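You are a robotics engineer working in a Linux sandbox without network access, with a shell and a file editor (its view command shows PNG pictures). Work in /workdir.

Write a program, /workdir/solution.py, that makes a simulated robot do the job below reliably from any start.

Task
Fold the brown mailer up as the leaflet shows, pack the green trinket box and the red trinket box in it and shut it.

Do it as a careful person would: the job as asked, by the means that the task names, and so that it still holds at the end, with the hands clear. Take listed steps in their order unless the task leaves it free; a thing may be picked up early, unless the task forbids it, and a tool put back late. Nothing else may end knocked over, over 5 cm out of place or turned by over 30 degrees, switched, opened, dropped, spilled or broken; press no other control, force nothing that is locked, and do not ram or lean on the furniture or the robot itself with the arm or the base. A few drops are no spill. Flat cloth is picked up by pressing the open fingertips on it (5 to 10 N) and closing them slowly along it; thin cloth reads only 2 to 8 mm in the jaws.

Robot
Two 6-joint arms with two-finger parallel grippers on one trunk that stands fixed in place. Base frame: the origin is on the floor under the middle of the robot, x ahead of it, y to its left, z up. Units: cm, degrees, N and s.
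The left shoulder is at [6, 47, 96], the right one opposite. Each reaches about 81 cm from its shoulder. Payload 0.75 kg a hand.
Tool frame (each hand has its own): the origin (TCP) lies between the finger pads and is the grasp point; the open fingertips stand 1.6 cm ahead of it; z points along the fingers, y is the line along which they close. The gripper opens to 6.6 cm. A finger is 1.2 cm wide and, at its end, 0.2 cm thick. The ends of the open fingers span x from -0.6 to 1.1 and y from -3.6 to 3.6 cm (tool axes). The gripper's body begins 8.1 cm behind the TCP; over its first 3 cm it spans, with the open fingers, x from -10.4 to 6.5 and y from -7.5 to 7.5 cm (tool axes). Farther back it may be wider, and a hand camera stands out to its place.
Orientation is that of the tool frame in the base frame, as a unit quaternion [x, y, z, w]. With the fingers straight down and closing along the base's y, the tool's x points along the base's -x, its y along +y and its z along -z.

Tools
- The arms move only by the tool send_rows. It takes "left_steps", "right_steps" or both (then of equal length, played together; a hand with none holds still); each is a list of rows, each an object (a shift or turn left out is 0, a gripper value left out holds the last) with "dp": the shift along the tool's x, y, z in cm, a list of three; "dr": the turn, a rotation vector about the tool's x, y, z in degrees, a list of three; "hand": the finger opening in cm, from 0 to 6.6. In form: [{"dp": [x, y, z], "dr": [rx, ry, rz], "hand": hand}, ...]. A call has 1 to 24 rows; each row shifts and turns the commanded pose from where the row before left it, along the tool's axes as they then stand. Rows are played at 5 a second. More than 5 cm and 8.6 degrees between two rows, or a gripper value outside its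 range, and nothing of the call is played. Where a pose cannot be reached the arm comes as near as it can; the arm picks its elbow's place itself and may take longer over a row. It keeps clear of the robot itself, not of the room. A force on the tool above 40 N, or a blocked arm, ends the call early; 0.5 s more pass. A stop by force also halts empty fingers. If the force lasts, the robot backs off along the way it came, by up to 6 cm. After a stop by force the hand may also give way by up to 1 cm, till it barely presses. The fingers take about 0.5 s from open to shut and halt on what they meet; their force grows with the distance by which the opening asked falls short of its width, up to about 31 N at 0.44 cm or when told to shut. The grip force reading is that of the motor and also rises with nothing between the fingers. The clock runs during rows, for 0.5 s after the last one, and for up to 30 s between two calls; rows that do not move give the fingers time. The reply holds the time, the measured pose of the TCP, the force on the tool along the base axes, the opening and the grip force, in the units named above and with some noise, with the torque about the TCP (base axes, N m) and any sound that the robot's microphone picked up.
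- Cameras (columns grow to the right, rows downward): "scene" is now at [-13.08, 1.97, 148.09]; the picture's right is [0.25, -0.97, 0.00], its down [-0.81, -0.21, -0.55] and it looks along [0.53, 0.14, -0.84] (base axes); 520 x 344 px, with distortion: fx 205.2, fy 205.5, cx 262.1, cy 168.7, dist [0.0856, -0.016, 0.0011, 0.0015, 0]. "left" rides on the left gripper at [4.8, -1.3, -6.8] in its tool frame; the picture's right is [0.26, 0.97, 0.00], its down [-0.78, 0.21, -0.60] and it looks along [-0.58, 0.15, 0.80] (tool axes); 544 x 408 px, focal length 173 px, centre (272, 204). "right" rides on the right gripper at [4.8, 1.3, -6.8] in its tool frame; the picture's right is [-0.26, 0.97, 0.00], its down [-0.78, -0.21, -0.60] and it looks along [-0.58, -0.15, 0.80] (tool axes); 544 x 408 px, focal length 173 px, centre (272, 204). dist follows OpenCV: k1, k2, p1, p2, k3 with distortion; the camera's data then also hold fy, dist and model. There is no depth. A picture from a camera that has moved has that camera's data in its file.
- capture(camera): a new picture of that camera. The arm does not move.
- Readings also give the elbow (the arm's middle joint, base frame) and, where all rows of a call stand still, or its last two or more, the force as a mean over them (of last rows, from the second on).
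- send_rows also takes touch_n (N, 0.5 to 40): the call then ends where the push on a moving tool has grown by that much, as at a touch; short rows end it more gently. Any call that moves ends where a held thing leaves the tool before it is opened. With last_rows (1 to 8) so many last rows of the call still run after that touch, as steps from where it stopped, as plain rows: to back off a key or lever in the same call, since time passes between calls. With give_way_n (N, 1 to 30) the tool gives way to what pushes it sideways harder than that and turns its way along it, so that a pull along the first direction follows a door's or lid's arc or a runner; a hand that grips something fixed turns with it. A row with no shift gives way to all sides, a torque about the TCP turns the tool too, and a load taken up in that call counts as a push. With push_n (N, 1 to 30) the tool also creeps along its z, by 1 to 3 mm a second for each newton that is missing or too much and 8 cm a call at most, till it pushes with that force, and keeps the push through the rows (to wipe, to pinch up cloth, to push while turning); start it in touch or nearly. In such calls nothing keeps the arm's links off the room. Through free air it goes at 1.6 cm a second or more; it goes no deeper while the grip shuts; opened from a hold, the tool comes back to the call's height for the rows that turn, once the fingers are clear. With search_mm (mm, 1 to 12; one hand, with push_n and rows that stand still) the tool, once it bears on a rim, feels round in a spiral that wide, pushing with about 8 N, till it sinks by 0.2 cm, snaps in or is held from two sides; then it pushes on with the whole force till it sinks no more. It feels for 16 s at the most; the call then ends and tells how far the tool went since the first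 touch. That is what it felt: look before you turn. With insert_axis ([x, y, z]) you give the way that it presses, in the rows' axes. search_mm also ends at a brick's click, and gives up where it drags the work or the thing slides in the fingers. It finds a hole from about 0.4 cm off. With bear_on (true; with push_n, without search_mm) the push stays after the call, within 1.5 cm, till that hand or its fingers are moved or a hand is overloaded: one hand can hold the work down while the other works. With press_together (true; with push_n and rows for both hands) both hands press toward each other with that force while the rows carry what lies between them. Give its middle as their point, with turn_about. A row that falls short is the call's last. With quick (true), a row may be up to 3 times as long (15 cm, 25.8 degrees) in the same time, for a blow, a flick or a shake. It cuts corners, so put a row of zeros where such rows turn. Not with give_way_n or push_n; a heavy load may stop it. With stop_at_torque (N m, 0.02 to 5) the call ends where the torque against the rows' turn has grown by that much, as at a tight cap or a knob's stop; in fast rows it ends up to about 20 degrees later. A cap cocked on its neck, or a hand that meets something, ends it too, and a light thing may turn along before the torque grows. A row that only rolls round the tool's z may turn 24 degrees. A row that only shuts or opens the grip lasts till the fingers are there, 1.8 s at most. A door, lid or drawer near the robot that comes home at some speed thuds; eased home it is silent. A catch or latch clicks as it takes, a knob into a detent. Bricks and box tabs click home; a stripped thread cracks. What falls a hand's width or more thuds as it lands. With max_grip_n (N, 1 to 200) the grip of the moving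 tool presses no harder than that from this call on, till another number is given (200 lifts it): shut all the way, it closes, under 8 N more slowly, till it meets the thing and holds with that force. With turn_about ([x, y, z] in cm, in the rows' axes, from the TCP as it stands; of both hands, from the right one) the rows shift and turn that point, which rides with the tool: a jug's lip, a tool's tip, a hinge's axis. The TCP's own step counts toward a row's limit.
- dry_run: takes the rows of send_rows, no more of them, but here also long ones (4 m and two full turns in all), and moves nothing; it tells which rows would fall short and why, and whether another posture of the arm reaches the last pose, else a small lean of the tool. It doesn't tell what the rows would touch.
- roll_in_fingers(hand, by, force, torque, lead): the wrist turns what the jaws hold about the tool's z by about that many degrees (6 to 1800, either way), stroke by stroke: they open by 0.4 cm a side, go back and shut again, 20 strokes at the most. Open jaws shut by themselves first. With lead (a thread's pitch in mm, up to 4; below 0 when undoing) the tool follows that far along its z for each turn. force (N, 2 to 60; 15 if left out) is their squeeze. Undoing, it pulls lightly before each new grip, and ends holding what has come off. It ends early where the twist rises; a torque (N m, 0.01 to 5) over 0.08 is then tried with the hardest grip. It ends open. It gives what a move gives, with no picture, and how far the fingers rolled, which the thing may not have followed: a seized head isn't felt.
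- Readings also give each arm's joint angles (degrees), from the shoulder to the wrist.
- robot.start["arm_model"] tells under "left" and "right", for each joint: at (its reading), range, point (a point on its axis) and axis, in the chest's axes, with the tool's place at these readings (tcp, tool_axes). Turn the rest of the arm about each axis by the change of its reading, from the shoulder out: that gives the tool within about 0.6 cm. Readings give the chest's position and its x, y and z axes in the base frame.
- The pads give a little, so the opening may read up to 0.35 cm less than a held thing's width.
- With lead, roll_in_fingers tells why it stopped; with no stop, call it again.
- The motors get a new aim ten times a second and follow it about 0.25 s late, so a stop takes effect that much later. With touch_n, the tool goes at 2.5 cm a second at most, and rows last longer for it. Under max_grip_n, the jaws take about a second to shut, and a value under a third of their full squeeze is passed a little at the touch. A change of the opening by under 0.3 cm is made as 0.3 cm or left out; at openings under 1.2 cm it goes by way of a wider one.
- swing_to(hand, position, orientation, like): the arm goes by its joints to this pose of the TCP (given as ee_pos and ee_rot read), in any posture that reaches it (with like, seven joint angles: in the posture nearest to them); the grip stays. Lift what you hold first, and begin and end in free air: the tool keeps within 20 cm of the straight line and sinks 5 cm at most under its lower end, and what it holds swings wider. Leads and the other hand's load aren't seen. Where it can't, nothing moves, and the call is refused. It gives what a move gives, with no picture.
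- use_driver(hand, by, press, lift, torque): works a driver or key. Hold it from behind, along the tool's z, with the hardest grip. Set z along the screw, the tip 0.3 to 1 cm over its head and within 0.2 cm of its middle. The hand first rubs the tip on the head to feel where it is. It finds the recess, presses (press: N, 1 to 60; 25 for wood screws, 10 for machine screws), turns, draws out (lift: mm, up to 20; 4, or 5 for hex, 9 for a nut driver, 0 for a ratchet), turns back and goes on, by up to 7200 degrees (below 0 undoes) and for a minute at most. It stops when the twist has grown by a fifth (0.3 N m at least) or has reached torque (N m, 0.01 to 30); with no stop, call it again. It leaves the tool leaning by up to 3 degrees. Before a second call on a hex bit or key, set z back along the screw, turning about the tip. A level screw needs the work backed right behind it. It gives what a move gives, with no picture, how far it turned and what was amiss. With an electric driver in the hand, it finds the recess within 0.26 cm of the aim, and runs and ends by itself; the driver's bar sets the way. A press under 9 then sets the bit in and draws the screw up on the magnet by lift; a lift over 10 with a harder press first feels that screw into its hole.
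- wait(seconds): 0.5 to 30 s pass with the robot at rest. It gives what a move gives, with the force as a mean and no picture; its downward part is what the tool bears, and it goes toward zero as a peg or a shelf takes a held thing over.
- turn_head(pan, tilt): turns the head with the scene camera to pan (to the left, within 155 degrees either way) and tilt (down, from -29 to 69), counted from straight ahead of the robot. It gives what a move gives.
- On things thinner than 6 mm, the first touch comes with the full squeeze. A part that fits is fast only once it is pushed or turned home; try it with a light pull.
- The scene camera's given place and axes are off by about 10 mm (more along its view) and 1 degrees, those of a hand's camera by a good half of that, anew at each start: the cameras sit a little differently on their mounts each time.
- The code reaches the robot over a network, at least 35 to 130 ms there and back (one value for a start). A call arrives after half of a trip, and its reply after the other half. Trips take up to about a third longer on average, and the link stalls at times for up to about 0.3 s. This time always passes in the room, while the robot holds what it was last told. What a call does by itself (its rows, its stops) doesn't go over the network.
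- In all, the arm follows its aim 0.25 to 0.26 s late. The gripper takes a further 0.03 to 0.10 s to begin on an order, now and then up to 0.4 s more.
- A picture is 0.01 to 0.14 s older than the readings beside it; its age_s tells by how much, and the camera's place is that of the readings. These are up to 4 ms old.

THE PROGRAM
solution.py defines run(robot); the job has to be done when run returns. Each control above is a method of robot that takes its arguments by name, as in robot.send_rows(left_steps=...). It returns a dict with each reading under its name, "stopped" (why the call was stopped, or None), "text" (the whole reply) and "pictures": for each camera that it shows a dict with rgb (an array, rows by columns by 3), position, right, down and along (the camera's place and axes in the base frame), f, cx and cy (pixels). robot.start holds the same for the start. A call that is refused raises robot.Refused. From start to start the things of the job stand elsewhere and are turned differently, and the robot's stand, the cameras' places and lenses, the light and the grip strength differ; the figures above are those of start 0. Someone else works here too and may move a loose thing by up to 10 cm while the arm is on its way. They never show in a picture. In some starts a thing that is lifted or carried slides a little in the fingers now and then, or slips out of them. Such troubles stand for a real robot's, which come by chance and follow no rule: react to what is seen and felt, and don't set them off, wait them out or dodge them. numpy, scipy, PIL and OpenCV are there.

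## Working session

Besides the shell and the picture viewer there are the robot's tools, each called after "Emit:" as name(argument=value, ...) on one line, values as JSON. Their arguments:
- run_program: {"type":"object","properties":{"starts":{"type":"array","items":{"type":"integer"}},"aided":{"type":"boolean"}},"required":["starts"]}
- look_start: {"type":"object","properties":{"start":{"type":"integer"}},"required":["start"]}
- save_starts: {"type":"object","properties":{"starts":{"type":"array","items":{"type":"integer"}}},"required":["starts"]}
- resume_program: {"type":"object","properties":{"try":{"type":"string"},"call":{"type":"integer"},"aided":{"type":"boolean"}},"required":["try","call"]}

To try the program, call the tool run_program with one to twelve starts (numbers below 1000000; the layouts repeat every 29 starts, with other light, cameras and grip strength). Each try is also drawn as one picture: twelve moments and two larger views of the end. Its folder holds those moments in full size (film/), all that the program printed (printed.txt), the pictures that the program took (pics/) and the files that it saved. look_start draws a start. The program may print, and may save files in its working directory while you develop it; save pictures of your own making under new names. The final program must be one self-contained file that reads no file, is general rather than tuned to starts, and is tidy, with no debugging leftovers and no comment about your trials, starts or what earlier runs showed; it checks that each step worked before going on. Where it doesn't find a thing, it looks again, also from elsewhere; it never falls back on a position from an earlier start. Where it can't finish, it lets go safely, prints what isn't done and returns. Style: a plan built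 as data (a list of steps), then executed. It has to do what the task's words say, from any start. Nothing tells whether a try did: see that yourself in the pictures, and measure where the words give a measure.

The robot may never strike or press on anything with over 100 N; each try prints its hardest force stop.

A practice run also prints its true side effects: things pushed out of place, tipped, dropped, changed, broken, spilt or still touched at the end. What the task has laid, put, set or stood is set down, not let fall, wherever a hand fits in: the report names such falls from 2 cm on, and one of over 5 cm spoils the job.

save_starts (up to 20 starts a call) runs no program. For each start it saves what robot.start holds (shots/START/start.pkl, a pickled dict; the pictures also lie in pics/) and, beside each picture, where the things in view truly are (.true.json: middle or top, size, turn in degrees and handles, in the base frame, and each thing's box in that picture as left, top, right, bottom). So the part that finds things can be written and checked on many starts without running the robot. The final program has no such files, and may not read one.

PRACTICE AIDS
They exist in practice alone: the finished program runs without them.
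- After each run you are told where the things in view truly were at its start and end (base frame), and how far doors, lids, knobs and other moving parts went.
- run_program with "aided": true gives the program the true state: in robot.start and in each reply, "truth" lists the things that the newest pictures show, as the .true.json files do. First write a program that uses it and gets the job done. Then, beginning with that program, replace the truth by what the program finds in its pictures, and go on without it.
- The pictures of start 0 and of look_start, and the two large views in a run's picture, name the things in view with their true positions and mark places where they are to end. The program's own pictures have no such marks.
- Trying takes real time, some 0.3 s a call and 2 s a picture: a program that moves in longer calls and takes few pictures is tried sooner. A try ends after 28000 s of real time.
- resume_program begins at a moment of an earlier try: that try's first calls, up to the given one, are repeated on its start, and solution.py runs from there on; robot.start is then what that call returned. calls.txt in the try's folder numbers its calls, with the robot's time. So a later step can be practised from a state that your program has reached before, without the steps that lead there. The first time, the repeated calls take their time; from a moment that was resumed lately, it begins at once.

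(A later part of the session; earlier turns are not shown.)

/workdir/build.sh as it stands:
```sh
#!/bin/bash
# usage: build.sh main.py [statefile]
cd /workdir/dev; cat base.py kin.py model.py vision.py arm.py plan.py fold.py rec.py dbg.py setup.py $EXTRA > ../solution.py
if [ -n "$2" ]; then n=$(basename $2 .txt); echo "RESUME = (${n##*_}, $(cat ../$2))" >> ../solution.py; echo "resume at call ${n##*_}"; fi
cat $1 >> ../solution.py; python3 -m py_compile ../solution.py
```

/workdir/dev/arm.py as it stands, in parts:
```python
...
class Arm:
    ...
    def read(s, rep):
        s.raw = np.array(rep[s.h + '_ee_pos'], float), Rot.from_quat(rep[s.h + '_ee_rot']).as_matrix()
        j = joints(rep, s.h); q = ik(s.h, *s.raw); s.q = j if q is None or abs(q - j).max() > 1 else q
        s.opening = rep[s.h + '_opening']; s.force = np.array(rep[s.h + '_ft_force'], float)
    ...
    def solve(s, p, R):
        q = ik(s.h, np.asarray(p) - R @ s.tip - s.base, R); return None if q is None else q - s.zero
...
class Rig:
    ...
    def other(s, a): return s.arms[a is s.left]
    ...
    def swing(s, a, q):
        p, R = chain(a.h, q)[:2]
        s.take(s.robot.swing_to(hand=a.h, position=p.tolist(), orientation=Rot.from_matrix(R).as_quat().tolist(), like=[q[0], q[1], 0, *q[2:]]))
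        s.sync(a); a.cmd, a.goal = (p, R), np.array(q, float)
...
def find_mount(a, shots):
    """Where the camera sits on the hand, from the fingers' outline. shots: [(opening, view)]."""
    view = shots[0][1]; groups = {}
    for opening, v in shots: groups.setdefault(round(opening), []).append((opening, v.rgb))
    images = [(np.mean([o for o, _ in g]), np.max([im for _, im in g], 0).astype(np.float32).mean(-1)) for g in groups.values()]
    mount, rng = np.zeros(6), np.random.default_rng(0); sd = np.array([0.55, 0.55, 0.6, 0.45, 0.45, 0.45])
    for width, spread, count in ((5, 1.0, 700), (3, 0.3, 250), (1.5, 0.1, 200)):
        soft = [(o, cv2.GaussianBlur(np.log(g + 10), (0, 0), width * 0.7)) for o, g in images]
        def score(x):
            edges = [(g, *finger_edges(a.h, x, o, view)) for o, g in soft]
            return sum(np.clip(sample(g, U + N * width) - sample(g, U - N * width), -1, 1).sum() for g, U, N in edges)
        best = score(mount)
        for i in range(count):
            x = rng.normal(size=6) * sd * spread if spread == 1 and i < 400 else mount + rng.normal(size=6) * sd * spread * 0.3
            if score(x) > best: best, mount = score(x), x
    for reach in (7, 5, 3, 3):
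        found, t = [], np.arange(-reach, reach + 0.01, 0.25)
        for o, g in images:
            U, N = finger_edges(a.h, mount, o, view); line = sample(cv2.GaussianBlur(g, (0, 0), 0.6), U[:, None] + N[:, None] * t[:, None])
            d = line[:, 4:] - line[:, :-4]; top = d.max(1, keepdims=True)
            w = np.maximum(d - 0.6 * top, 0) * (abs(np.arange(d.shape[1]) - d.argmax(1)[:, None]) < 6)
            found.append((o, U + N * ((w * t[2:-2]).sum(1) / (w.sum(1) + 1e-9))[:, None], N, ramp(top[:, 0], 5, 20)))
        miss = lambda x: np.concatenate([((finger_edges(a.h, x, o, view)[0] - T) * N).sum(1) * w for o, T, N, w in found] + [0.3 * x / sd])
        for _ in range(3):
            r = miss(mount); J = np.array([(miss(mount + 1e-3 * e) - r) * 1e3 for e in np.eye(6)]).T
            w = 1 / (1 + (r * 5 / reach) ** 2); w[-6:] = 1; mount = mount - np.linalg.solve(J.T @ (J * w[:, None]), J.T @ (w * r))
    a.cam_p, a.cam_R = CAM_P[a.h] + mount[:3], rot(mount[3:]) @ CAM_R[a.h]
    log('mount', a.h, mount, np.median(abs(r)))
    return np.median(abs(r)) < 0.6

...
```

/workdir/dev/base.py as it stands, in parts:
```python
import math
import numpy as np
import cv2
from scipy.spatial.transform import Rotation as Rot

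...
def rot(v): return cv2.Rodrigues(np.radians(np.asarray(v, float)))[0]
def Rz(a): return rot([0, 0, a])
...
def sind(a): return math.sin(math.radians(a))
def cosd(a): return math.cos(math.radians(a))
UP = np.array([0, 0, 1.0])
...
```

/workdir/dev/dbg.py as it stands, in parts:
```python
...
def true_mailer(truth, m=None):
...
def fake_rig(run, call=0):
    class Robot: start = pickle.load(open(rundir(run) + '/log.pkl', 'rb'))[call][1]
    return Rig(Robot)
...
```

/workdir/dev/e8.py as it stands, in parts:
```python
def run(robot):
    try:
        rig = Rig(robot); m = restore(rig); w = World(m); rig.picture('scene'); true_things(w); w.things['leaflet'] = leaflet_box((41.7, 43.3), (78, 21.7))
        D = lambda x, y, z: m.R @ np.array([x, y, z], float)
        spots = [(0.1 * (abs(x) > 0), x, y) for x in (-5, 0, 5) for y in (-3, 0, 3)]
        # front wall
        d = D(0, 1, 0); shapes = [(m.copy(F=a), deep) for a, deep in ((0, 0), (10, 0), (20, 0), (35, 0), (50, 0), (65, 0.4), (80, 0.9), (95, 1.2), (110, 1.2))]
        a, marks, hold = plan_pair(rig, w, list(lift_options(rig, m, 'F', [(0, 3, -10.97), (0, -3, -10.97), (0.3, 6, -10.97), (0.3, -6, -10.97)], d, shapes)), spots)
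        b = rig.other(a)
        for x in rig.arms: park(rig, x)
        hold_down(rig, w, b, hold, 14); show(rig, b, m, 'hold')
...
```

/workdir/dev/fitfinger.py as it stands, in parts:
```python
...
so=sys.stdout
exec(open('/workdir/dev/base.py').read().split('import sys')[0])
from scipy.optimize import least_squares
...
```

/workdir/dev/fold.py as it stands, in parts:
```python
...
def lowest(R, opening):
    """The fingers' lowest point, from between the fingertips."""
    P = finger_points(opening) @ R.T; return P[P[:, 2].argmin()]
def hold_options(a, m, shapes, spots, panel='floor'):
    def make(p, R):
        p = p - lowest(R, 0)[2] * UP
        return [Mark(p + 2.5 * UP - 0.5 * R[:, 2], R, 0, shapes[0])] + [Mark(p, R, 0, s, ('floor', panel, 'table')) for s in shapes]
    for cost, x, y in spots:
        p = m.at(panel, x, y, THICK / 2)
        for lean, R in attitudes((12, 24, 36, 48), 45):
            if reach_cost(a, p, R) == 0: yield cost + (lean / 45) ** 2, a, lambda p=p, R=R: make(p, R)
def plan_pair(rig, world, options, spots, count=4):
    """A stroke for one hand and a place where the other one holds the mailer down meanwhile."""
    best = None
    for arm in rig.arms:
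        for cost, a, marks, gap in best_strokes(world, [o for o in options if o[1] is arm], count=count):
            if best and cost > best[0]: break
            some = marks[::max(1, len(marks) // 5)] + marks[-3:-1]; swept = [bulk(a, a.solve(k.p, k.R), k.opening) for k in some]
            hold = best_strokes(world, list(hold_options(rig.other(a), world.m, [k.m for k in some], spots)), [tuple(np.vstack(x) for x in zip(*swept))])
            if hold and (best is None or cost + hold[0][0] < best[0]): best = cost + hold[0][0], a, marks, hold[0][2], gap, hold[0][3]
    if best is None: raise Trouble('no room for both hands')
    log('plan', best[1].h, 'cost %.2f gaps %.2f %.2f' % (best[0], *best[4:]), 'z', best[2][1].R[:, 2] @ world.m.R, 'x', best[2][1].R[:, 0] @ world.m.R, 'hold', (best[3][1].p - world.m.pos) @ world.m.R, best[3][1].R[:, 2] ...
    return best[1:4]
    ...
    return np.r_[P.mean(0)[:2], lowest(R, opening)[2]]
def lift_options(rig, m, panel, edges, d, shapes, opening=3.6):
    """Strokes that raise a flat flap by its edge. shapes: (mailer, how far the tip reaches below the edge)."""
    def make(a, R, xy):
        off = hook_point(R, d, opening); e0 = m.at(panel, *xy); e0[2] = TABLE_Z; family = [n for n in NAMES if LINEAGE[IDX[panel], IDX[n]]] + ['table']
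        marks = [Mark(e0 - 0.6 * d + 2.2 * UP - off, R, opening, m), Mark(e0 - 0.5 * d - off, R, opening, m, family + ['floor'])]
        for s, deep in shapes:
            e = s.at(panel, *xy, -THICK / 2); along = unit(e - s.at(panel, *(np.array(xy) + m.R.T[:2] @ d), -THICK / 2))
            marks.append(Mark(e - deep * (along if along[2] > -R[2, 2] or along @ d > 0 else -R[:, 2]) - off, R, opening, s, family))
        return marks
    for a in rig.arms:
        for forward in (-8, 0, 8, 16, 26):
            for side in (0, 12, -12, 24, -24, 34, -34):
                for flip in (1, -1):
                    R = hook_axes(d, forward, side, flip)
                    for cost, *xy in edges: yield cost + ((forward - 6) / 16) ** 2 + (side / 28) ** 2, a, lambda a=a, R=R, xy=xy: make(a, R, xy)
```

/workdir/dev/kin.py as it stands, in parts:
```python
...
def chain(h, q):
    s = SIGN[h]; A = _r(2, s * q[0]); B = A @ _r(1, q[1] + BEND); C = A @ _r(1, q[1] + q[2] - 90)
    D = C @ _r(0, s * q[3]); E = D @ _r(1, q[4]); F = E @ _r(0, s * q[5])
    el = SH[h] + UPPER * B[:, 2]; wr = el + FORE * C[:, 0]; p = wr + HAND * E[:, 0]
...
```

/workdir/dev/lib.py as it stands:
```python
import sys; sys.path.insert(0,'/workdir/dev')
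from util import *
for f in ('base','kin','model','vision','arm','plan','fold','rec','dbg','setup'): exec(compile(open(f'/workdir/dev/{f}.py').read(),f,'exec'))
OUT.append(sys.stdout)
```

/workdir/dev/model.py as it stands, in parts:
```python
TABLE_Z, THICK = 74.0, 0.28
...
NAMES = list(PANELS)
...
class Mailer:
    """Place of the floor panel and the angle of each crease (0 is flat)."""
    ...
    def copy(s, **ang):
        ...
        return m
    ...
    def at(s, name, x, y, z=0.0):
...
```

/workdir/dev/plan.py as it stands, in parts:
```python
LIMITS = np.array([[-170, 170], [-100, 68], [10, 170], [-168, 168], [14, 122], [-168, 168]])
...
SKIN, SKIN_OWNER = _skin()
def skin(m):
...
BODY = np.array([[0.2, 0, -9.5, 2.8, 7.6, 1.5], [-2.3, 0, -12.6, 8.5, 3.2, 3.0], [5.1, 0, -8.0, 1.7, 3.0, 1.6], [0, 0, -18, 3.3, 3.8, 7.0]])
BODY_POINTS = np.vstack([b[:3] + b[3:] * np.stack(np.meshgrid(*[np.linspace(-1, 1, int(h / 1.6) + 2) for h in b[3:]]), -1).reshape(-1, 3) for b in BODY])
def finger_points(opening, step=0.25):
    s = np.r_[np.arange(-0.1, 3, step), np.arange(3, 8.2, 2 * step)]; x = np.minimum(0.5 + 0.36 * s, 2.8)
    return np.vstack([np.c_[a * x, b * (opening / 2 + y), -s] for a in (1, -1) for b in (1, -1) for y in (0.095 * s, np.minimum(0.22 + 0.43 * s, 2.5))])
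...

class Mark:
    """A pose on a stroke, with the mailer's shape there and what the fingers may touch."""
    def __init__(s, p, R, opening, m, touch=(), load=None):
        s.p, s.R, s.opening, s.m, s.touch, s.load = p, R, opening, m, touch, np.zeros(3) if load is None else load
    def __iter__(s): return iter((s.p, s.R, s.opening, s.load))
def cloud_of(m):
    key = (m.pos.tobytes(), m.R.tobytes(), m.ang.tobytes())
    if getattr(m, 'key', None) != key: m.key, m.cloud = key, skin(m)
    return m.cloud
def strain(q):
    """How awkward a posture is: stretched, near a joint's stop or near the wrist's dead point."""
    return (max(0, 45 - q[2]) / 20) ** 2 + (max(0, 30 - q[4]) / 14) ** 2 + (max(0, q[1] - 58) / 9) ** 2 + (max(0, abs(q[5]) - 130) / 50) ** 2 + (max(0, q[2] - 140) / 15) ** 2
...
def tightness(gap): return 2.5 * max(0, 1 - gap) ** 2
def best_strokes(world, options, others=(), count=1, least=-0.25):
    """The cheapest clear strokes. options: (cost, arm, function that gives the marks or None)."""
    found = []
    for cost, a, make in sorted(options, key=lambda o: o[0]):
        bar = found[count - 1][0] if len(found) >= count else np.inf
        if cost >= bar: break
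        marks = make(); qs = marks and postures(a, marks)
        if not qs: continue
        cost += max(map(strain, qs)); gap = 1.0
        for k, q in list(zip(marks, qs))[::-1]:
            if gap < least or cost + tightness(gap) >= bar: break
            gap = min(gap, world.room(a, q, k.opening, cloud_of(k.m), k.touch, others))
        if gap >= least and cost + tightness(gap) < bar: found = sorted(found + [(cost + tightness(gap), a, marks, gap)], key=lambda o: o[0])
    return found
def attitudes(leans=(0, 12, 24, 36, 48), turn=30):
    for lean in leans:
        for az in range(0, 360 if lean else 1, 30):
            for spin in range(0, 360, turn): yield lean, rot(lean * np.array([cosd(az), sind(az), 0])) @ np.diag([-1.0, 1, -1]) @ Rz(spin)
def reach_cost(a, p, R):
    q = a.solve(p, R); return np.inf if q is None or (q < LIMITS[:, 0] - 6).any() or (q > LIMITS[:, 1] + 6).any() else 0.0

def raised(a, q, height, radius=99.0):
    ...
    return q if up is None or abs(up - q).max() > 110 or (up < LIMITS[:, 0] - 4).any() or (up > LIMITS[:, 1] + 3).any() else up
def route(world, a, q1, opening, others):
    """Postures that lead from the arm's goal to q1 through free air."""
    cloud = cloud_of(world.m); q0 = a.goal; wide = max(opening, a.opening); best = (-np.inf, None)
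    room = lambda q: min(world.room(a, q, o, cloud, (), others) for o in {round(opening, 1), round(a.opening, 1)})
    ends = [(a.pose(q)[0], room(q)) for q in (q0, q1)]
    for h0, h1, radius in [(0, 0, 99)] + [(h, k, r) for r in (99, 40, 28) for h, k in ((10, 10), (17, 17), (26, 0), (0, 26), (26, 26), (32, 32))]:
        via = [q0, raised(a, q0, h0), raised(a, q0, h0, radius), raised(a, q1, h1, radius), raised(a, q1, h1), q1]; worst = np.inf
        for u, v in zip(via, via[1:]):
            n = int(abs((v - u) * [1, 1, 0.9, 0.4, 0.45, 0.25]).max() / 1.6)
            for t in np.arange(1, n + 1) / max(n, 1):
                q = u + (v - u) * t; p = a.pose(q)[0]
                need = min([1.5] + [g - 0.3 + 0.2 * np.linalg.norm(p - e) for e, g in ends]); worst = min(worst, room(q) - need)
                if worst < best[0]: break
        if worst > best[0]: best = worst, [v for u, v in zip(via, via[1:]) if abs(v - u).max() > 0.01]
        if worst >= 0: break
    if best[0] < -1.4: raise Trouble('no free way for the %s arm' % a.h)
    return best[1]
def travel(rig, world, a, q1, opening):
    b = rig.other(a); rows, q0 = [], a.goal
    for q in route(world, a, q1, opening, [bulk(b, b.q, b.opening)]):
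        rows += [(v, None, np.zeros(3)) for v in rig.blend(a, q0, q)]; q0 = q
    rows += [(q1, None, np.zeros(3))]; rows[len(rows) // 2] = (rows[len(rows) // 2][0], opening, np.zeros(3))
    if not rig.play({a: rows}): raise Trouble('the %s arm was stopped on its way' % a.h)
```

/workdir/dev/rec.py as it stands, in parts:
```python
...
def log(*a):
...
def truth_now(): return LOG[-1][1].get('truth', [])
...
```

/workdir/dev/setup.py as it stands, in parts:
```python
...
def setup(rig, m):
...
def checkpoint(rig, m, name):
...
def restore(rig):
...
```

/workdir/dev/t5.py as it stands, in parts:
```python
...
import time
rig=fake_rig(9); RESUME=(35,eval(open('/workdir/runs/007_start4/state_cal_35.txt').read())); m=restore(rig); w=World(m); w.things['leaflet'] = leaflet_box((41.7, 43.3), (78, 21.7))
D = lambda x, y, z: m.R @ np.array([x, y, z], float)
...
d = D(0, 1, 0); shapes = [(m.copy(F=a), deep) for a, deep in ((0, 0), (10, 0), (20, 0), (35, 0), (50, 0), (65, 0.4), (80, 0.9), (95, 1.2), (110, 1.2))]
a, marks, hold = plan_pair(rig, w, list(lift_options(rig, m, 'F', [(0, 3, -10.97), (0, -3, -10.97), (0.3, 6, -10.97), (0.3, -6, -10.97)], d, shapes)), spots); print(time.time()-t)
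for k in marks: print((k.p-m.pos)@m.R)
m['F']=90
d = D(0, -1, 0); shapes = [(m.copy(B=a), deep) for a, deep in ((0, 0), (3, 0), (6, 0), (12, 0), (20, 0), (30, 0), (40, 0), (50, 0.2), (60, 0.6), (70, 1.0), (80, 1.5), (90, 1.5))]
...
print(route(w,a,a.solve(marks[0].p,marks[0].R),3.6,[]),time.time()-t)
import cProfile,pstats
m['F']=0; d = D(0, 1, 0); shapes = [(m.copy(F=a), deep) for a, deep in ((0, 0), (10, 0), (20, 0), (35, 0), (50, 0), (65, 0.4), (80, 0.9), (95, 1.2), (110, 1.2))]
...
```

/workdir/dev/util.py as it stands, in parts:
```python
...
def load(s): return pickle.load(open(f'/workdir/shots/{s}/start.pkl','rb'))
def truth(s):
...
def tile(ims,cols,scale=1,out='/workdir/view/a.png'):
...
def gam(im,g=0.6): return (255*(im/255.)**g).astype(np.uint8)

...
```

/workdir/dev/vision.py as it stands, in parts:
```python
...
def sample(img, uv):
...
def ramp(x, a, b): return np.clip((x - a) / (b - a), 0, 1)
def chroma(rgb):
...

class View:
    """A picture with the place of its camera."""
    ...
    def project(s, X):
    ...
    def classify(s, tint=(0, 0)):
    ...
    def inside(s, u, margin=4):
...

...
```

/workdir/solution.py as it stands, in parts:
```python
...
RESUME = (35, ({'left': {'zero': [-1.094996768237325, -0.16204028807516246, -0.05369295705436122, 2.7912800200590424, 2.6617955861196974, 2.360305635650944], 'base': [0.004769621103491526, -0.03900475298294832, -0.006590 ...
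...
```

View /workdir/view/a.png

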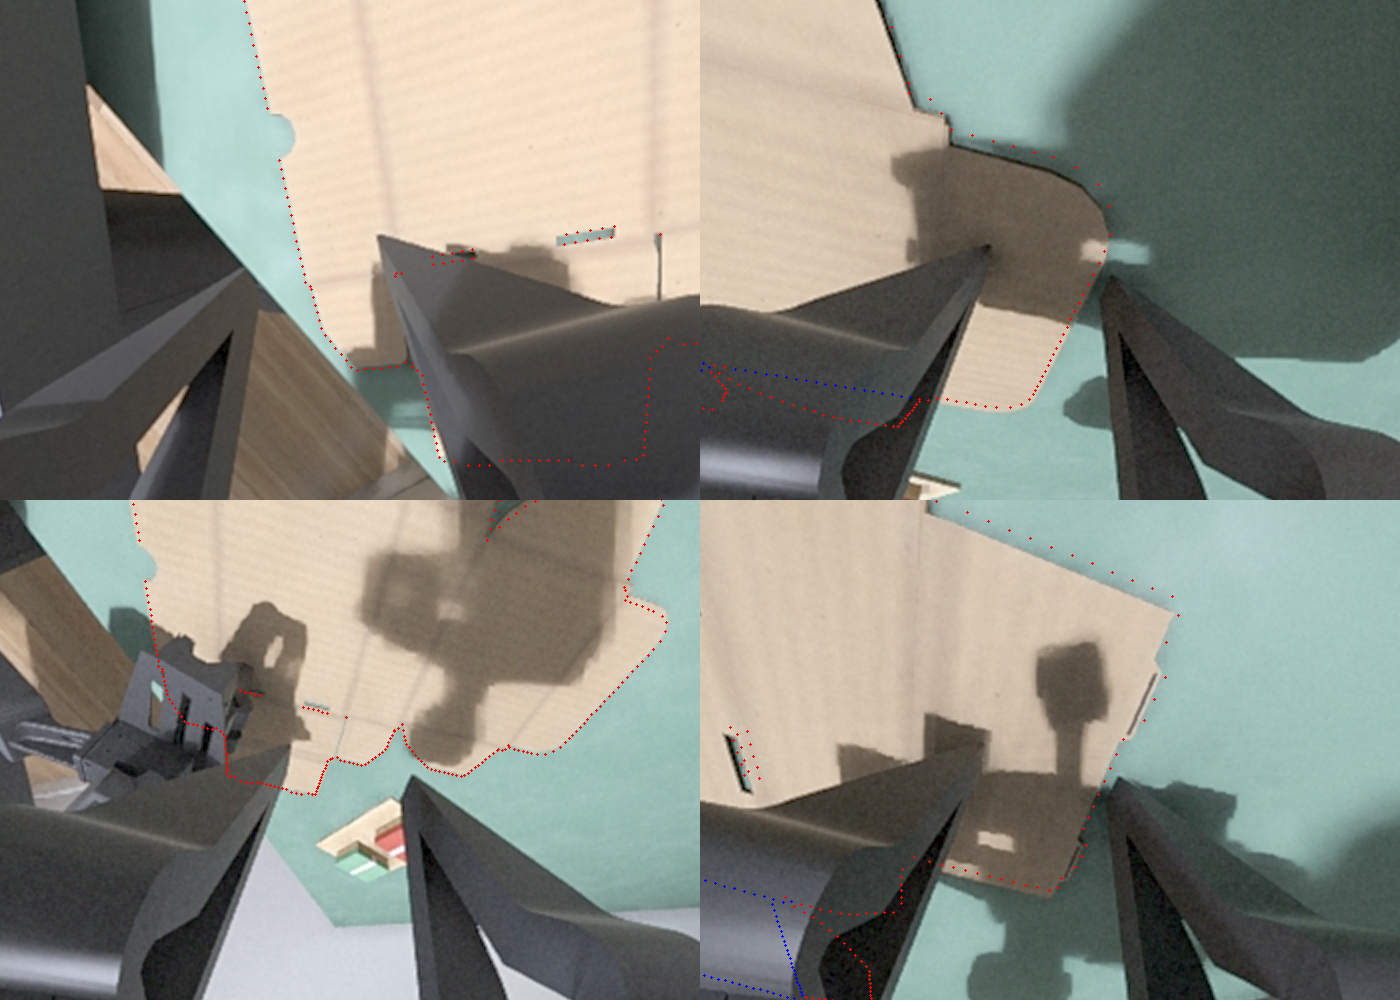

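```bash
cd /workdir; python3 - <<'EOF'
s=open('dev/plan.py').read()
a=s.index('def finger_points'); b=s.index('class Mark')
s=s[:a]+'''@functools.lru_cache(None)
def finger_points(opening, step=0.25):
    s = np.r_[np.arange(-0.1, 3, step), np.arange(3, 8.2, 2 * step)]; x = np.minimum(0.5 + 0.36 * s, 2.8)
    return np.vstack([np.c_[a * x, b * (opening / 2 + y), -s] for a in (1, -1) for b in (1, -1) for y in (0.095 * s, np.minimum(0.22 + 0.43 * s, 2.5))])
def hand_gaps(X, opening):
    """Distances of points (in the tool's axes, from between the fingertips) to the fingers and to the hand's body."""
    x, u, s = abs(X[:, 0]), abs(X[:, 1]) - opening / 2, -X[:, 2]; big = np.maximum
    finger = big(big(big(0.095 * s - u, (u - 0.22 - 0.43 * s) * 0.92), big(u - 2.5, (x - 0.5 - 0.36 * s) * 0.94)), big(big(x - 2.8, -0.1 - s), s - 8.2))
    return finger, functools.reduce(np.minimum, [box_gap(X - b[:3], b[3:]) for b in BODY])
def box_gap(X, half):
    d = abs(X) - half; return np.maximum(np.maximum(d[:, 0], d[:, 1]), d[:, 2])
def bulk(a, q, opening):
    """Points of the fingers, the hand's body and the forearm's middle line."""
    p, R, _, pt = chain(a.h, q + a.zero); p = p + R @ a.tip + a.base
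    return p + finger_points(round(opening, 1), 0.5) @ R.T, p + BODY_POINTS @ R.T, pt[2] + (pt[3] - pt[2]) * np.linspace(0, 1, 13)[:, None], p, R
def sweep(a, poses):
    """The room that an arm takes up in several postures (joints, opening), thinned out."""
    parts = [bulk(a, q, o) for q, o in poses]; thin = lambda X, size: X[np.unique(np.round(X / size), axis=0, return_index=True)[1]]
    return thin(np.vstack([x for b in parts for x in b[:2]]), 1.2), thin(np.vstack([b[2] for b in parts]), 2.0)

class World:
    """What the arms have to keep clear of: the mailer, and other things as boxes (centre, axes, half size)."""
    def __init__(s, m):
        s.m = m; s.things = {'platform': (np.array([0, 0, 74.0]), np.eye(3), np.array([18.8, 70, 9.3]))}
    def gaps(s, a, q, opening, cloud, touch, other):
        fingers, body, arm, p, R = bulk(a, q, opening)
        def near(X):
            X = (X - p) @ R; ok = box_gap(X - [-2, 0, -12], np.array([12.5, 11.5, 15])) < 0; return ok, hand_gaps(X[ok], opening)
        yield min(body[:, 2].min() - TABLE_Z - 1.2, 9 if 'table' in touch else fingers[:, 2].min() - TABLE_Z - 0.2)
        if other:
            f, b = near(other[0])[1]; yield min(b.min(initial=9) - 2.2, f.min(initial=9) - 1.2)
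            yield min(np.min(hand_gaps((other[1] - p) @ R, opening)) - 6.0, cdist(np.vstack(other), arm[4::2]).min() - 6.0)
        ok, (f, b) = near(cloud[0]); allowed = np.array([n in touch for n in NAMES])
        yield min(b.min(initial=9) - 0.9, f[~allowed[cloud[1][ok]]].min(initial=9) - 0.4)
        for name, (c, A, half) in s.things.items():
            yield min(box_gap((body - c) @ A, half).min() - 1.0, box_gap((arm - c) @ A, half).min() - 5.0,
                      9 if name in touch else box_gap((fingers - c) @ A, half).min() - 0.6)
    def room(s, a, q, opening, cloud, touch=(), other=None, least=-np.inf):
        """By how much the arm is clearer than it has to be. touch: what the fingers may meet."""
        room = 9.0
        for gap in s.gaps(a, q, opening, cloud, touch, other):
            room = min(room, gap)
            if room < least: break
        return room

'''+s[b:]
s=s.replace('''    key = (m.pos.tobytes()''','''    if isinstance(m, tuple): return m
    key = (m.pos.tobytes()''').replace("m.key, m.cloud = key, skin(m)","m.key, m.cloud = key, (skin(m), SKIN_OWNER)")
s=s.replace("def best_strokes(world, options, others=(), count=1, least=-0.25):","def best_strokes(world, options, other=None, count=1, least=-0.25, limit=np.inf):").replace("if len(found) >= count else np.inf","if len(found) >= count else limit")
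s=s.replace("k.touch, others))","k.touch, other, least))").replace("opening, others):","opening, other):").replace("(), others) for","(), other) for").replace("[bulk(b, b.q, b.opening)]","sweep(b, [(b.q, b.opening)])")
s=s.replace("def strain(q):",'''def joined(shapes):
    X, k = map(np.concatenate, zip(*map(cloud_of, shapes))); ix = np.unique(np.c_[np.round(X / 0.6), k], axis=0, return_index=True)[1]
    return X[ix], k[ix]
def strain(q):''')
s=s.replace('''def attitudes(leans=(0, 12, 24, 36, 48), turn=30):
    for lean in leans:
        for az in range(0, 360 if lean else 1, 30):
            for spin in range(0, 360, turn): yield lean, rot(lean * np.array([cosd(az), sind(az), 0])) @ np.diag([-1.0, 1, -1]) @ Rz(spin)
def reach_cost(a, p, R):
    q = a.solve(p, R); return np.inf if q is None or (q < LIMITS[:, 0] - 6).any() or (q > LIMITS[:, 1] + 6).any() else 0.0
''','''@functools.lru_cache(None)
def attitudes(leans=(0, 12, 24, 36, 48), turn=30):
    return [(lean, rot(lean * np.array([cosd(az), sind(az), 0])) @ np.diag([-1.0, 1, -1]) @ Rz(spin))
            for lean in leans for az in range(0, 360 if lean else 1, 30) for spin in range(0, 360, turn)]
def reach_cost(a, p, R):
    q = a.solve(p, R); return np.inf if q is None or (q < LIMITS[:, 0] - 6).any() or (q > LIMITS[:, 1] + 6).any() else strain(q)
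''')
s=s.replace('''        cost += max(map(strain, qs)); gap = 1.0''','''        cost += max(map(strain, qs)) - (known[0] if known else 0); gap = 1.0''').replace("for cost, a, make in sorted","for cost, a, make, *known in sorted").replace("function that gives the marks or None)","function that gives the marks or None[, the strain already counted])")
open('dev/plan.py','w').write(s)
s=open('dev/base.py').read()
s=s.replace("import math\n","import functools\nimport math\n").replace("from scipy.spatial.transform","from scipy.spatial.distance import cdist\nfrom scipy.spatial.transform")
open('dev/base.py','w').write(s)
s=open('dev/fold.py').read()
a=s.index('def hold_options'); b=s.index('    if best is None: raise')
s=s[:a]+'''def hold_options(a, m, cloud, spots, panel='floor'):
    def make(p, R):
        p = p - lowest(R, 0)[2] * UP
        return [Mark(p + 2.5 * UP - 0.5 * R[:, 2], R, 0, m), Mark(p, R, 0, cloud, ('floor', panel, 'table'))]
    for cost, x, y in spots:
        p = m.at(panel, x, y, THICK / 2)
        for lean, R in attitudes((14, 28, 42), 60):
            e = reach_cost(a, p, R)
            if e < 3: yield cost + (lean / 45) ** 2 + e, a, lambda p=p, R=R: make(p, R), e
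def plan_pair(rig, world, options, spots, count=3):
    """A stroke for one hand and a place where the other one holds the mailer down meanwhile."""
    best, holds = None, {}
    strokes = [x for arm in rig.arms for x in best_strokes(world, [o for o in options if o[1] is arm], count=count, limit=8)]
    for cost, a, marks, gap in sorted(strokes, key=lambda x: x[0]):
        if best and cost + 0.2 > best[0]: break
        if a not in holds: holds[a] = list(hold_options(rig.other(a), world.m, joined([k.m for k in marks]), spots))
        hold = best_strokes(world, holds[a], sweep(a, [(a.solve(k.p, k.R), k.opening) for k in marks]), limit=best[0] - cost if best else 6)
        if hold: best = cost + hold[0][0], a, marks, hold[0][2], gap, hold[0][3]
'''+s[b:]
s=s.replace("opening=3.6","opening=4.4").replace("(-8, 0, 8, 16, 26)","(7, 15, 24)").replace("((forward - 6) / 16) ** 2","((forward - 7) / 16) ** 2")
open('dev/fold.py','w').write(s)
EOF
python3 dev/t5.py | cut -c1-150 | grep -v '^\[ *-\?[0-9]' | head -24
```

```text
plan right cost 2.63 gaps 0.19 0.89 z [-0.21  0.12 -0.97] x [ 0.98  0.   -0.21] hold [-5.    3.    0.45] [ 0.33 -0.33 -0.88]
1.7043867111206055Traceback (most recent call last):
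  File "/workdir/dev/t5.py", line 12, in <module>
    a, marks, hold = plan_pair(rig, w, list(lift_options(rig, m, 'T', [(0, 0, 26.7), (0.1, -3.5, 26.7), (0.1, 3.5, 26.7)], d, shapes)), spots); print(time.time()-t)
                     ~~~~~~~~~^^^^^^^^^^^^^^^^^^^^^^^^^^^^^^^^^^^^^^^^^^^^^^^^^^^^^^^^^^^^^^^^^^^^^^^^^^^^^^^^^^^^^^^^^^^^^^^^^^^^^^^^^^^^^^^^
  File "fold", line 24, in plan_pair
Trouble: no room for both hands
```

```bash
cd /workdir; python3 - <<'EOF'
s=open('dev/e8.py').read()
s=s.replace("m = restore(rig); w = World(m)","m = setup(rig, true_mailer(truth_now())); checkpoint(rig, m, 'cal'); w = World(m)").replace("(41.7, 43.3), (78, 21.7)","(42.7, 40), (73, 13.3)")
s=s.replace("lift_options(rig, m, 'F', [(0, 3, -10.97), (0, -3, -10.97), (0.3, 6, -10.97), (0.3, -6, -10.97)]","lift_options(rig, m, 'F', [(0, 3, -10.97), (0, -3, -10.97), (0.3, 6, -10.97), (0.3, -6, -10.97)]")
open('dev/e8.py','w').write(s)
s=open('dev/t5.py').read().split('import cProfile')[0]
s=s.replace("w=World(m)","m=Mailer([33,12,74.14],Rz(-45)); w=World(m)").replace("(41.7, 43.3), (78, 21.7)","(42.7, 40), (73, 13.3)").replace("for k in marks: print((k.p-m.pos)@m.R)\n","")
open('dev/t5.py','w').write(s)
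EOF
python3 dev/t5.py; ./build.sh e8.py
```

```text
plan right cost 1.75 gaps 0.58 1.00 z [-0.2   0.26 -0.94] x [ 0.98  0.   -0.21] hold [-5.    3.    0.46] [ 0.33 -0.33 -0.88]
2.5951356887817383Traceback (most recent call last):
  File "/workdir/dev/t5.py", line 11, in <module>
    a, marks, hold = plan_pair(rig, w, list(lift_options(rig, m, 'T', [(0, 0, 26.7), (0.1, -3.5, 26.7), (0.1, 3.5, 26.7)], d, shapes)), spots); print(time.time()-t)
                     ~~~~~~~~~^^^^^^^^^^^^^^^^^^^^^^^^^^^^^^^^^^^^^^^^^^^^^^^^^^^^^^^^^^^^^^^^^^^^^^^^^^^^^^^^^^^^^^^^^^^^^^^^^^^^^^^^^^^^^^^^
  File "fold", line 24, in plan_pair
Trouble: no room for both hands
```

```bash
cd /workdir; cat > dev/scene.py <<'EOF'

def head_view(pic):
    v = View(pic, pic['position'], np.column_stack([pic['right'], pic['down'], pic['along']])); v.classify()
    v.info = np.diag(1 / np.repeat([1.2, 1.2], 3) ** 2)
    return v
def from_above(v, image, centre, yaw, half, cell=0.5, height=TABLE_Z):
    """The image laid out on a level plane, and the place of each of its cells."""
    u = np.arange(-half, half + 0.01, cell); X = np.r_[centre[:2], height] + np.dstack([*np.meshgrid(u, u), 0 * np.add.outer(u, u)]) @ Rz(yaw).T
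    uv = v.project(X); seen = v.inside(uv, 0) & ((X - v.eye) @ v.axes[:, 2] > 1)
    return sample(image, uv) * (seen[..., None] if image.ndim == 3 else seen), X
def find_leaflet(v, near):
    """The leaflet's slanting board as a box, from where its white foot meets the green table."""
    lum = v.img.mean(-1); green = v.kind[..., 2]; table = np.percentile(lum[green > 0.8], 75); c = chroma(v.rgb)
    white = ramp(lum / table, 0.95, 1.15) * ramp(c[..., 0], -0.2, -0.1) * ramp(c[..., 1], 0.25, 0.15); best = (0, None, None)
    for yaw in range(-85, -5, 2):
        (G, X), (W, _) = (from_above(v, im.astype(np.float32), near, yaw, 62) for im in (green, white))
        edge = np.roll(np.maximum(G, np.roll(G, 2, 0)), 1, 0) * np.roll(W, -1, 0)
        score = cv2.blur(edge, (84, 1)); d = X - np.r_[near[:2], TABLE_Z]; score *= (np.linalg.norm(d, axis=2) < 48) & (d @ Rz(yaw)[:, 1] > 5)
        k = np.unravel_index(score.argmax(), score.shape)
        if score[k] > best[0]: best = score[k], X[k], yaw
    if best[0] < 0.35: return None
    x, back, _ = Rz(best[2]).T; up = back * sind(30) + UP * cosd(30); n = np.cross(x, up); log('leaflet', best)
    return best[1] + up * 16 - n * 8, np.column_stack([x, up, n]), np.array([23.0, 16, 8])
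EOF
sed -i 's/plan.py fold.py/plan.py scene.py fold.py/' build.sh; sed -i "s/'plan','fold'/'plan','scene','fold'/" dev/lib.py
cat > dev/t7.py <<'EOF'
exec(open('/workdir/dev/lib.py').read())
ims=[]
for s in range(29):
    v=head_view(load(s)['pictures']['scene']); m=true_mailer(list(truth(s).values())); print(s,end=' ')
    b=find_leaflet(v,m.pos); im=gam(v.rgb).copy()
    if b is None: print('none')
    else:
        c,A,h=b; P=[c+A@(h*k) for k in ([-1,-1,1],[1,-1,1],[1,1,1],[-1,1,1])]
        cv2.polylines(im,[np.round(v.project(np.array(P))).astype(np.int32)],True,(255,0,0))
    ims.append(im[:220,60:340])
tile(ims,6)
EOF
python3 dev/t7.py | sed 's/np.float32//; s/array//'
```

```text
0 leaflet ((0.9735491), ([60.18, 31.83, 74.  ]), -39)
1 leaflet ((0.36091506), ([58.52, 40.33, 74.  ]), -33)
2 leaflet ((0.87339276), ([51.85, 37.09, 74.  ]), -51)
3 leaflet ((0.7014109), ([59.84, 22.01, 74.  ]), -47)
4 leaflet ((0.94620174), ([55.66, 37.37, 74.  ]), -25)
5 leaflet ((0.58039176), ([65.77, 25.55, 74.  ]), -59)
6 leaflet ((0.6826939), ([52.52, 36.02, 74.  ]), -35)
7 none
8 leaflet ((0.75336146), ([57.88, 31.55, 74.  ]), -55)
9 none
10 leaflet ((0.6448358), ([58.83, 33.86, 74.  ]), -63)
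11 leaflet ((0.99617094), ([66.64, 31.02, 74.  ]), -53)
12 leaflet ((0.98454547), ([58.32, 39.58, 74.  ]), -63)
13 leaflet ((0.94925475), ([61.32, 34.83, 74.  ]), -63)
14 leaflet ((0.8324731), ([63.08, 36.31, 74.  ]), -59)
15 leaflet ((0.63624704), ([52.09, 37.05, 74.  ]), -31)
16 leaflet ((0.8644264), ([52.89, 40.93, 74.  ]), -37)
17 leaflet ((0.9377413), ([59.54, 32.05, 74.  ]), -55)
18 leaflet ((0.55492336), ([44.72, 45.69, 74.  ]), -39)
19 leaflet ((0.6109129), ([55.23, 34.47, 74.  ]), -55)
20 leaflet ((0.9884279), ([50.62, 37.34, 74.  ]), -39)
21 leaflet ((0.63792765), ([50.81, 38.92, 74.  ]), -55)
22 leaflet ((0.7271226), ([51.66, 39.63, 74.  ]), -49)
23 leaflet ((0.67378956), ([56.66, 37.58, 74.  ]), -55)
24 leaflet ((0.9514724), ([55.39, 28.87, 74.  ]), -47)
25 leaflet ((0.8228638), ([53.73, 33.9 , 74.  ]), -63)
26 leaflet ((0.45585105), ([48.55, 40.02, 74.  ]), -55)
27 leaflet ((0.8075292), ([56.58, 40.75, 74.  ]), -37)
28 leaflet ((0.518431), ([45.12, 39.55, 74.  ]), -43)
```

View /workdir/view/a.png

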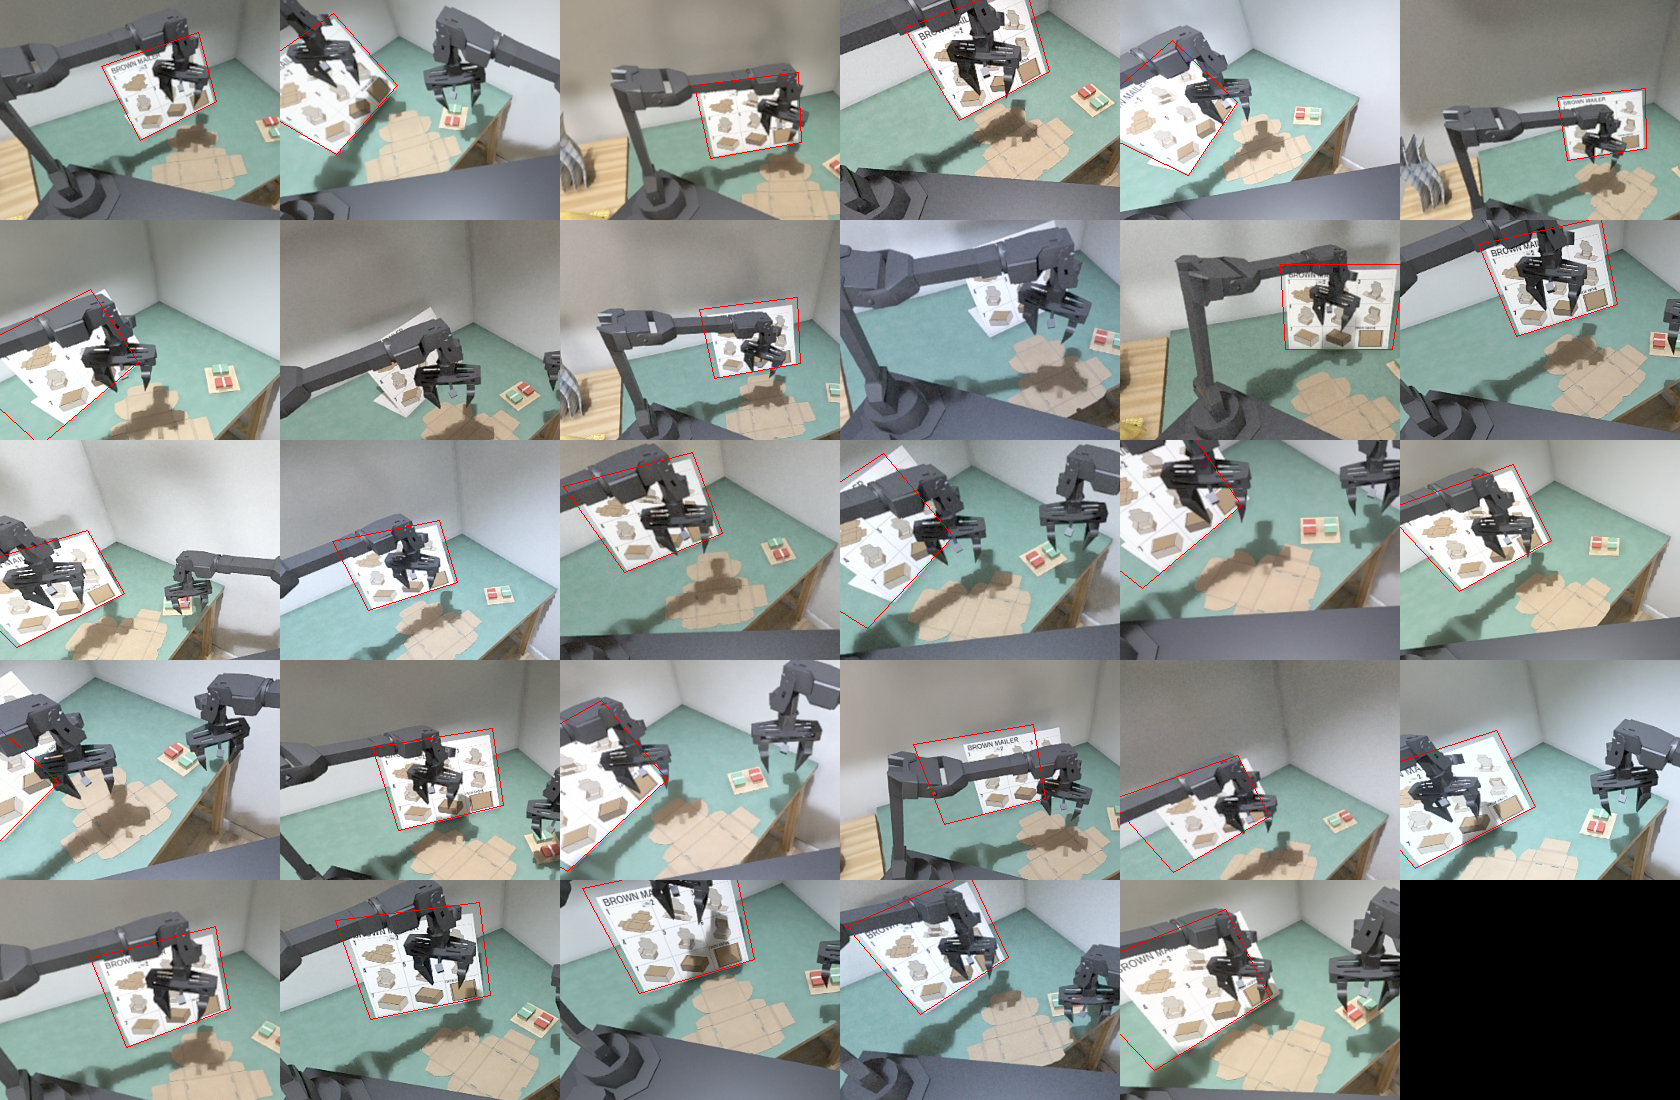

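```bash
cd /workdir; cat > dev/t8.py <<'EOF'
exec(open('/workdir/dev/lib.py').read())
OUT[0]=open('/dev/null','w')
rig=fake_rig(9)
for yaw in (-30,-45,-60,-75,-90):
  print('yaw',yaw)
  for x in (30,33,36,39):
    row=''
    for y in (2,6,10,14,18):
        m=Mailer([x,y,74.14],Rz(yaw)); w=World(m); D = lambda x, y, z: m.R @ np.array([x, y, z], float); c=[]
        def cost(o):
            r=best_strokes(w,list(o),limit=5); return '%s%.1f'%(r[0][1].h[0],r[0][0]) if r else ' -- '
        c.append(cost(lift_options(rig, m, 'F', [(0, 3, -10.97), (0, -3, -10.97), (0.3, 6, -10.97), (0.3, -6, -10.97)], D(0,1,0), [(m.copy(F=a), deep) for a, deep in ((0, 0), (50, 0),  (110, 1.2))])))
        c.append(cost(lift_options(rig, m, 'T', [(0, 0, 26.7), (0.1, -3.5, 26.7), (0.1, 3.5, 26.7)], D(0,-1,0), [(m.copy(B=a), deep) for a, deep in ((0, 0), (40, 0),  (80, 1.2))])))
        m=m.copy(F=90,B=90,lfe=90,rfe=90,lbe=90,rbe=90)
        for k,s in (('l',-1),('r',1)):
            c.append(cost(lift_options(rig, m, k+'i', [(0, s*19.57,0)], D(-s,0,0), [(m.copy(**{k+'o':a,k+'t':b}), deep) for a,b, deep in ((0, 0,0), (40, 10,0),  (90,45, 1.2))])))
        row+=' '.join(c)+' | '
    print(x,row,flush=True)
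EOF
time python3 dev/t8.py
```

```text
yaw -30
30 r0.6 l0.0  --  r1.4 | r0.6 l0.0  --  r1.5 | r0.6 l0.0  --  r1.6 | r0.6 l0.0  --  r2.0 | l0.6 l0.0  --  r2.4 | 
33 r0.4 l0.0  --  r1.3 | r0.3 l0.0  --  r1.4 | l0.3 l0.0  --  r1.6 | l0.3 l0.0  --  r2.1 | l0.3 l0.0  --   --  | 
36 r0.3 l0.0  --  r1.3 | r0.3 l0.0  --  r1.4 | r0.3 l0.0  --  r1.9 | l0.3 l0.0  --  r3.0 | l0.3 l0.0  --   --  | 
39 r0.3 l0.0  --  r1.2 | r0.3 l0.0  --  r1.4 | l0.3 l0.0  --  r2.0 | l0.3 l0.0  --   --  | l0.3 l0.0  --   --  | 
yaw -45
30 r1.3 l0.0  --  r1.9 | r1.3 l0.0  --  r1.9 | r1.3 l0.0  --  r1.9 | r1.3 l0.0  --  r1.9 | l1.3 l0.0  --  r1.9 | 
33 r0.7 l0.0  --  r1.9 | r0.6 l0.0  --  r1.9 | r0.6 l0.0  --  r1.9 | r0.6 l0.0  --  r1.9 | l0.6 l0.0  --  r2.2 | 
36 r0.3 l0.0  --  r1.7 | r0.3 l0.0  --  r1.9 | l0.3 l0.0  --  r1.9 | l0.3 l0.0  --  r1.9 | l0.3 l0.0  --  r2.1 | 
39 r0.3 l0.1  --  r1.7 | r0.3 l0.0  --  r1.9 | l0.3 l0.0  --  r1.9 | l0.3 l0.0  --  r2.0 | l0.3 l0.0  --  r3.6 | 
yaw -60
30  --  l0.1  --  r2.2 |  --  l0.0  --  r2.4 |  --  l0.0  --  r1.8 |  --  l0.0  --  r1.3 |  --  l0.0  --  r1.1 | 
33 r2.2 l0.1  --  r2.1 | r2.2 l0.1  --  r2.1 | r2.2 l0.0  --  r1.7 | r2.2 l0.0  --  r1.2 | l2.2 l0.0  --  r2.0 | 
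36 r0.6 l0.3  --  r2.0 | r0.6 l0.2  --  r2.0 | r0.6 l0.1  --  r1.6 | r0.7 l0.1  --  r1.3 | l0.7 l0.0  --  r2.0 | 
39 r0.3 l0.6  --  r2.0 | l0.3 l0.3  --  r2.0 | l0.3 l0.3  --  r1.9 | l0.3 l0.2  --  r1.4 | l0.3 l0.1  --  r2.5 | 
yaw -75
30  --  l0.4  --  r3.0 |  --  l0.3  --  r2.8 |  --  l0.1  --  r2.6 |  --  l0.0  --  r2.3 |  --  l0.0  --  l2.0 | 
33  --  l0.9  --   --  |  --  l0.4  --  r2.0 |  --  l0.3  --  r1.4 |  --  l0.1  --  r1.0 |  --  l0.1  --  l0.9 | 
36 r2.1 l2.0 l3.5 r3.2 | r2.1 l1.2 l3.8 r1.9 | r2.1 l0.9 l4.1 r1.3 | r2.1 l0.4 l4.8 r1.0 | l2.2 l0.3  --  l1.2 | 
39 r0.6  --  l2.7 r2.9 | r0.6  --  l3.0 r1.6 | r0.6 l2.1 l3.3 r1.2 | l0.6 l1.3 l3.8 r1.4 | l0.6 l1.0  --  r2.5 | 
yaw -90
30  --   --   --   --  |  --  l2.1  --   --  |  --  l1.0  --   --  |  --  l0.4  --   --  |  --  l0.2  --   --  | 
33  --   --  l3.6 r3.1 |  --   --   --  r2.7 |  --   --   --  r2.5 |  --  l1.5  --  r2.3 |  --  l0.8  --  l1.9 | 
36  --   --  l2.4 r2.2 |  --   --  l2.7 r2.1 |  --   --   --  r2.0 |  --   --   --  r2.1 |  --   --   --  l2.0 | 
39 l0.7  --  l2.0 r1.6 | l0.7  --  l2.1 r1.2 | l0.7  --  l2.2 r0.9 | l0.7  --  l2.7 r1.6 | l0.7  --   --  l0.9 | 
real	0m47.177s
user	0m47.308s
sys	0m0.048s
```

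```bash
cd /workdir; cat > dev/t5.py <<'EOF'
exec(open('/workdir/dev/lib.py').read())
rig=fake_rig(9); RESUME=(35,eval(open('/workdir/runs/007_start4/state_cal_35.txt').read())); m=restore(rig); w=World(m); w.things['leaflet'] = find_leaflet(head_view(load(4)['pictures']['scene']),m.pos)
D = lambda x, y, z: m.R @ np.array([x, y, z], float)
spots = [(0.1 * (abs(x) > 0), x, y) for x in (-5, 0, 5) for y in (-3, 0, 3)]
for top in (60,75,90):
    d = D(0, -1, 0); shapes = [(m.copy(B=a), deep) for a, deep in ((0, 0), (20, 0), (40, 0), (top, 1.5))]
    o=list(lift_options(rig, m, 'T', [(0, 0, 26.7), (0.1, -3.5, 26.7), (0.1, 3.5, 26.7)], d, shapes))
    print([(c,g,mk[0].R[:,2]@m.R,mk[0].R[:,0]@m.R) for c,a,mk,g in best_strokes(w,o,count=3)])
    try: plan_pair(rig,w,o,spots)
    except Trouble as e: print(e)
EOF
python3 dev/t5.py | sed 's/np.float64//g; s/array//g'
```

```text
leaflet (np.float32(0.93631816), ([55.99, 37.37, 74.  ]), -25)
[((0.4772272009262785), 1.0, ([ 0.21, -0.12, -0.97]), ([0.98, 0.  , 0.21])), ((0.5823627070212567), 1.0, ([ 0.21, -0.12, -0.97]), ([-0.98, -0.  , -0.21])), (0.8346938775510203, 1.0, ([ 0.4 , -0.12, -0.91]), ([-0.91, -0.  , -0.41])), ((0.9509997912787825), 1.0, ([ 0.4 , -0.12, -0.91]), ([0.91, 0.  , 0.41]))]
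plan left cost 0.67 gaps 1.00 1.00 z [ 0.21 -0.12 -0.97] x [0.98 0.   0.21] hold [ 5.   -3.    0.33] [-0.17  0.17 -0.97]
[((0.4772272009262785), 1.0, ([ 0.21, -0.12, -0.97]), ([0.98, 0.  , 0.21])), ((0.5823627070212567), 1.0, ([ 0.21, -0.12, -0.97]), ([-0.98, -0.  , -0.21])), (0.8346938775510203, 1.0, ([ 0.4 , -0.12, -0.91]), ([-0.91, -0.  , -0.41])), ((0.9509997912787825), 1.0, ([ 0.4 , -0.12, -0.91]), ([0.91, 0.  , 0.41]))]
plan left cost 0.67 gaps 1.00 1.00 z [ 0.21 -0.12 -0.97] x [0.98 0.   0.21] hold [ 5.   -3.    0.33] [-0.17  0.17 -0.97]
[((0.4772272009262785), 1.0, ([ 0.21, -0.12, -0.97]), ([0.98, 0.  , 0.21])), ((0.5823627070212567), 1.0, ([ 0.21, -0.12, -0.97]), ([-0.98, -0.  , -0.21])), (0.8346938775510203, 1.0, ([ 0.4 , -0.12, -0.91]), ([-0.91, -0.  , -0.41])), ((0.9509997912787825), 1.0, ([ 0.4 , -0.12, -0.91]), ([0.91, 0.  , 0.41]))]
plan left cost 0.67 gaps 1.00 1.00 z [ 0.21 -0.12 -0.97] x [0.98 0.   0.21] hold [ 5.   -3.    0.33] [-0.17  0.17 -0.97]
```

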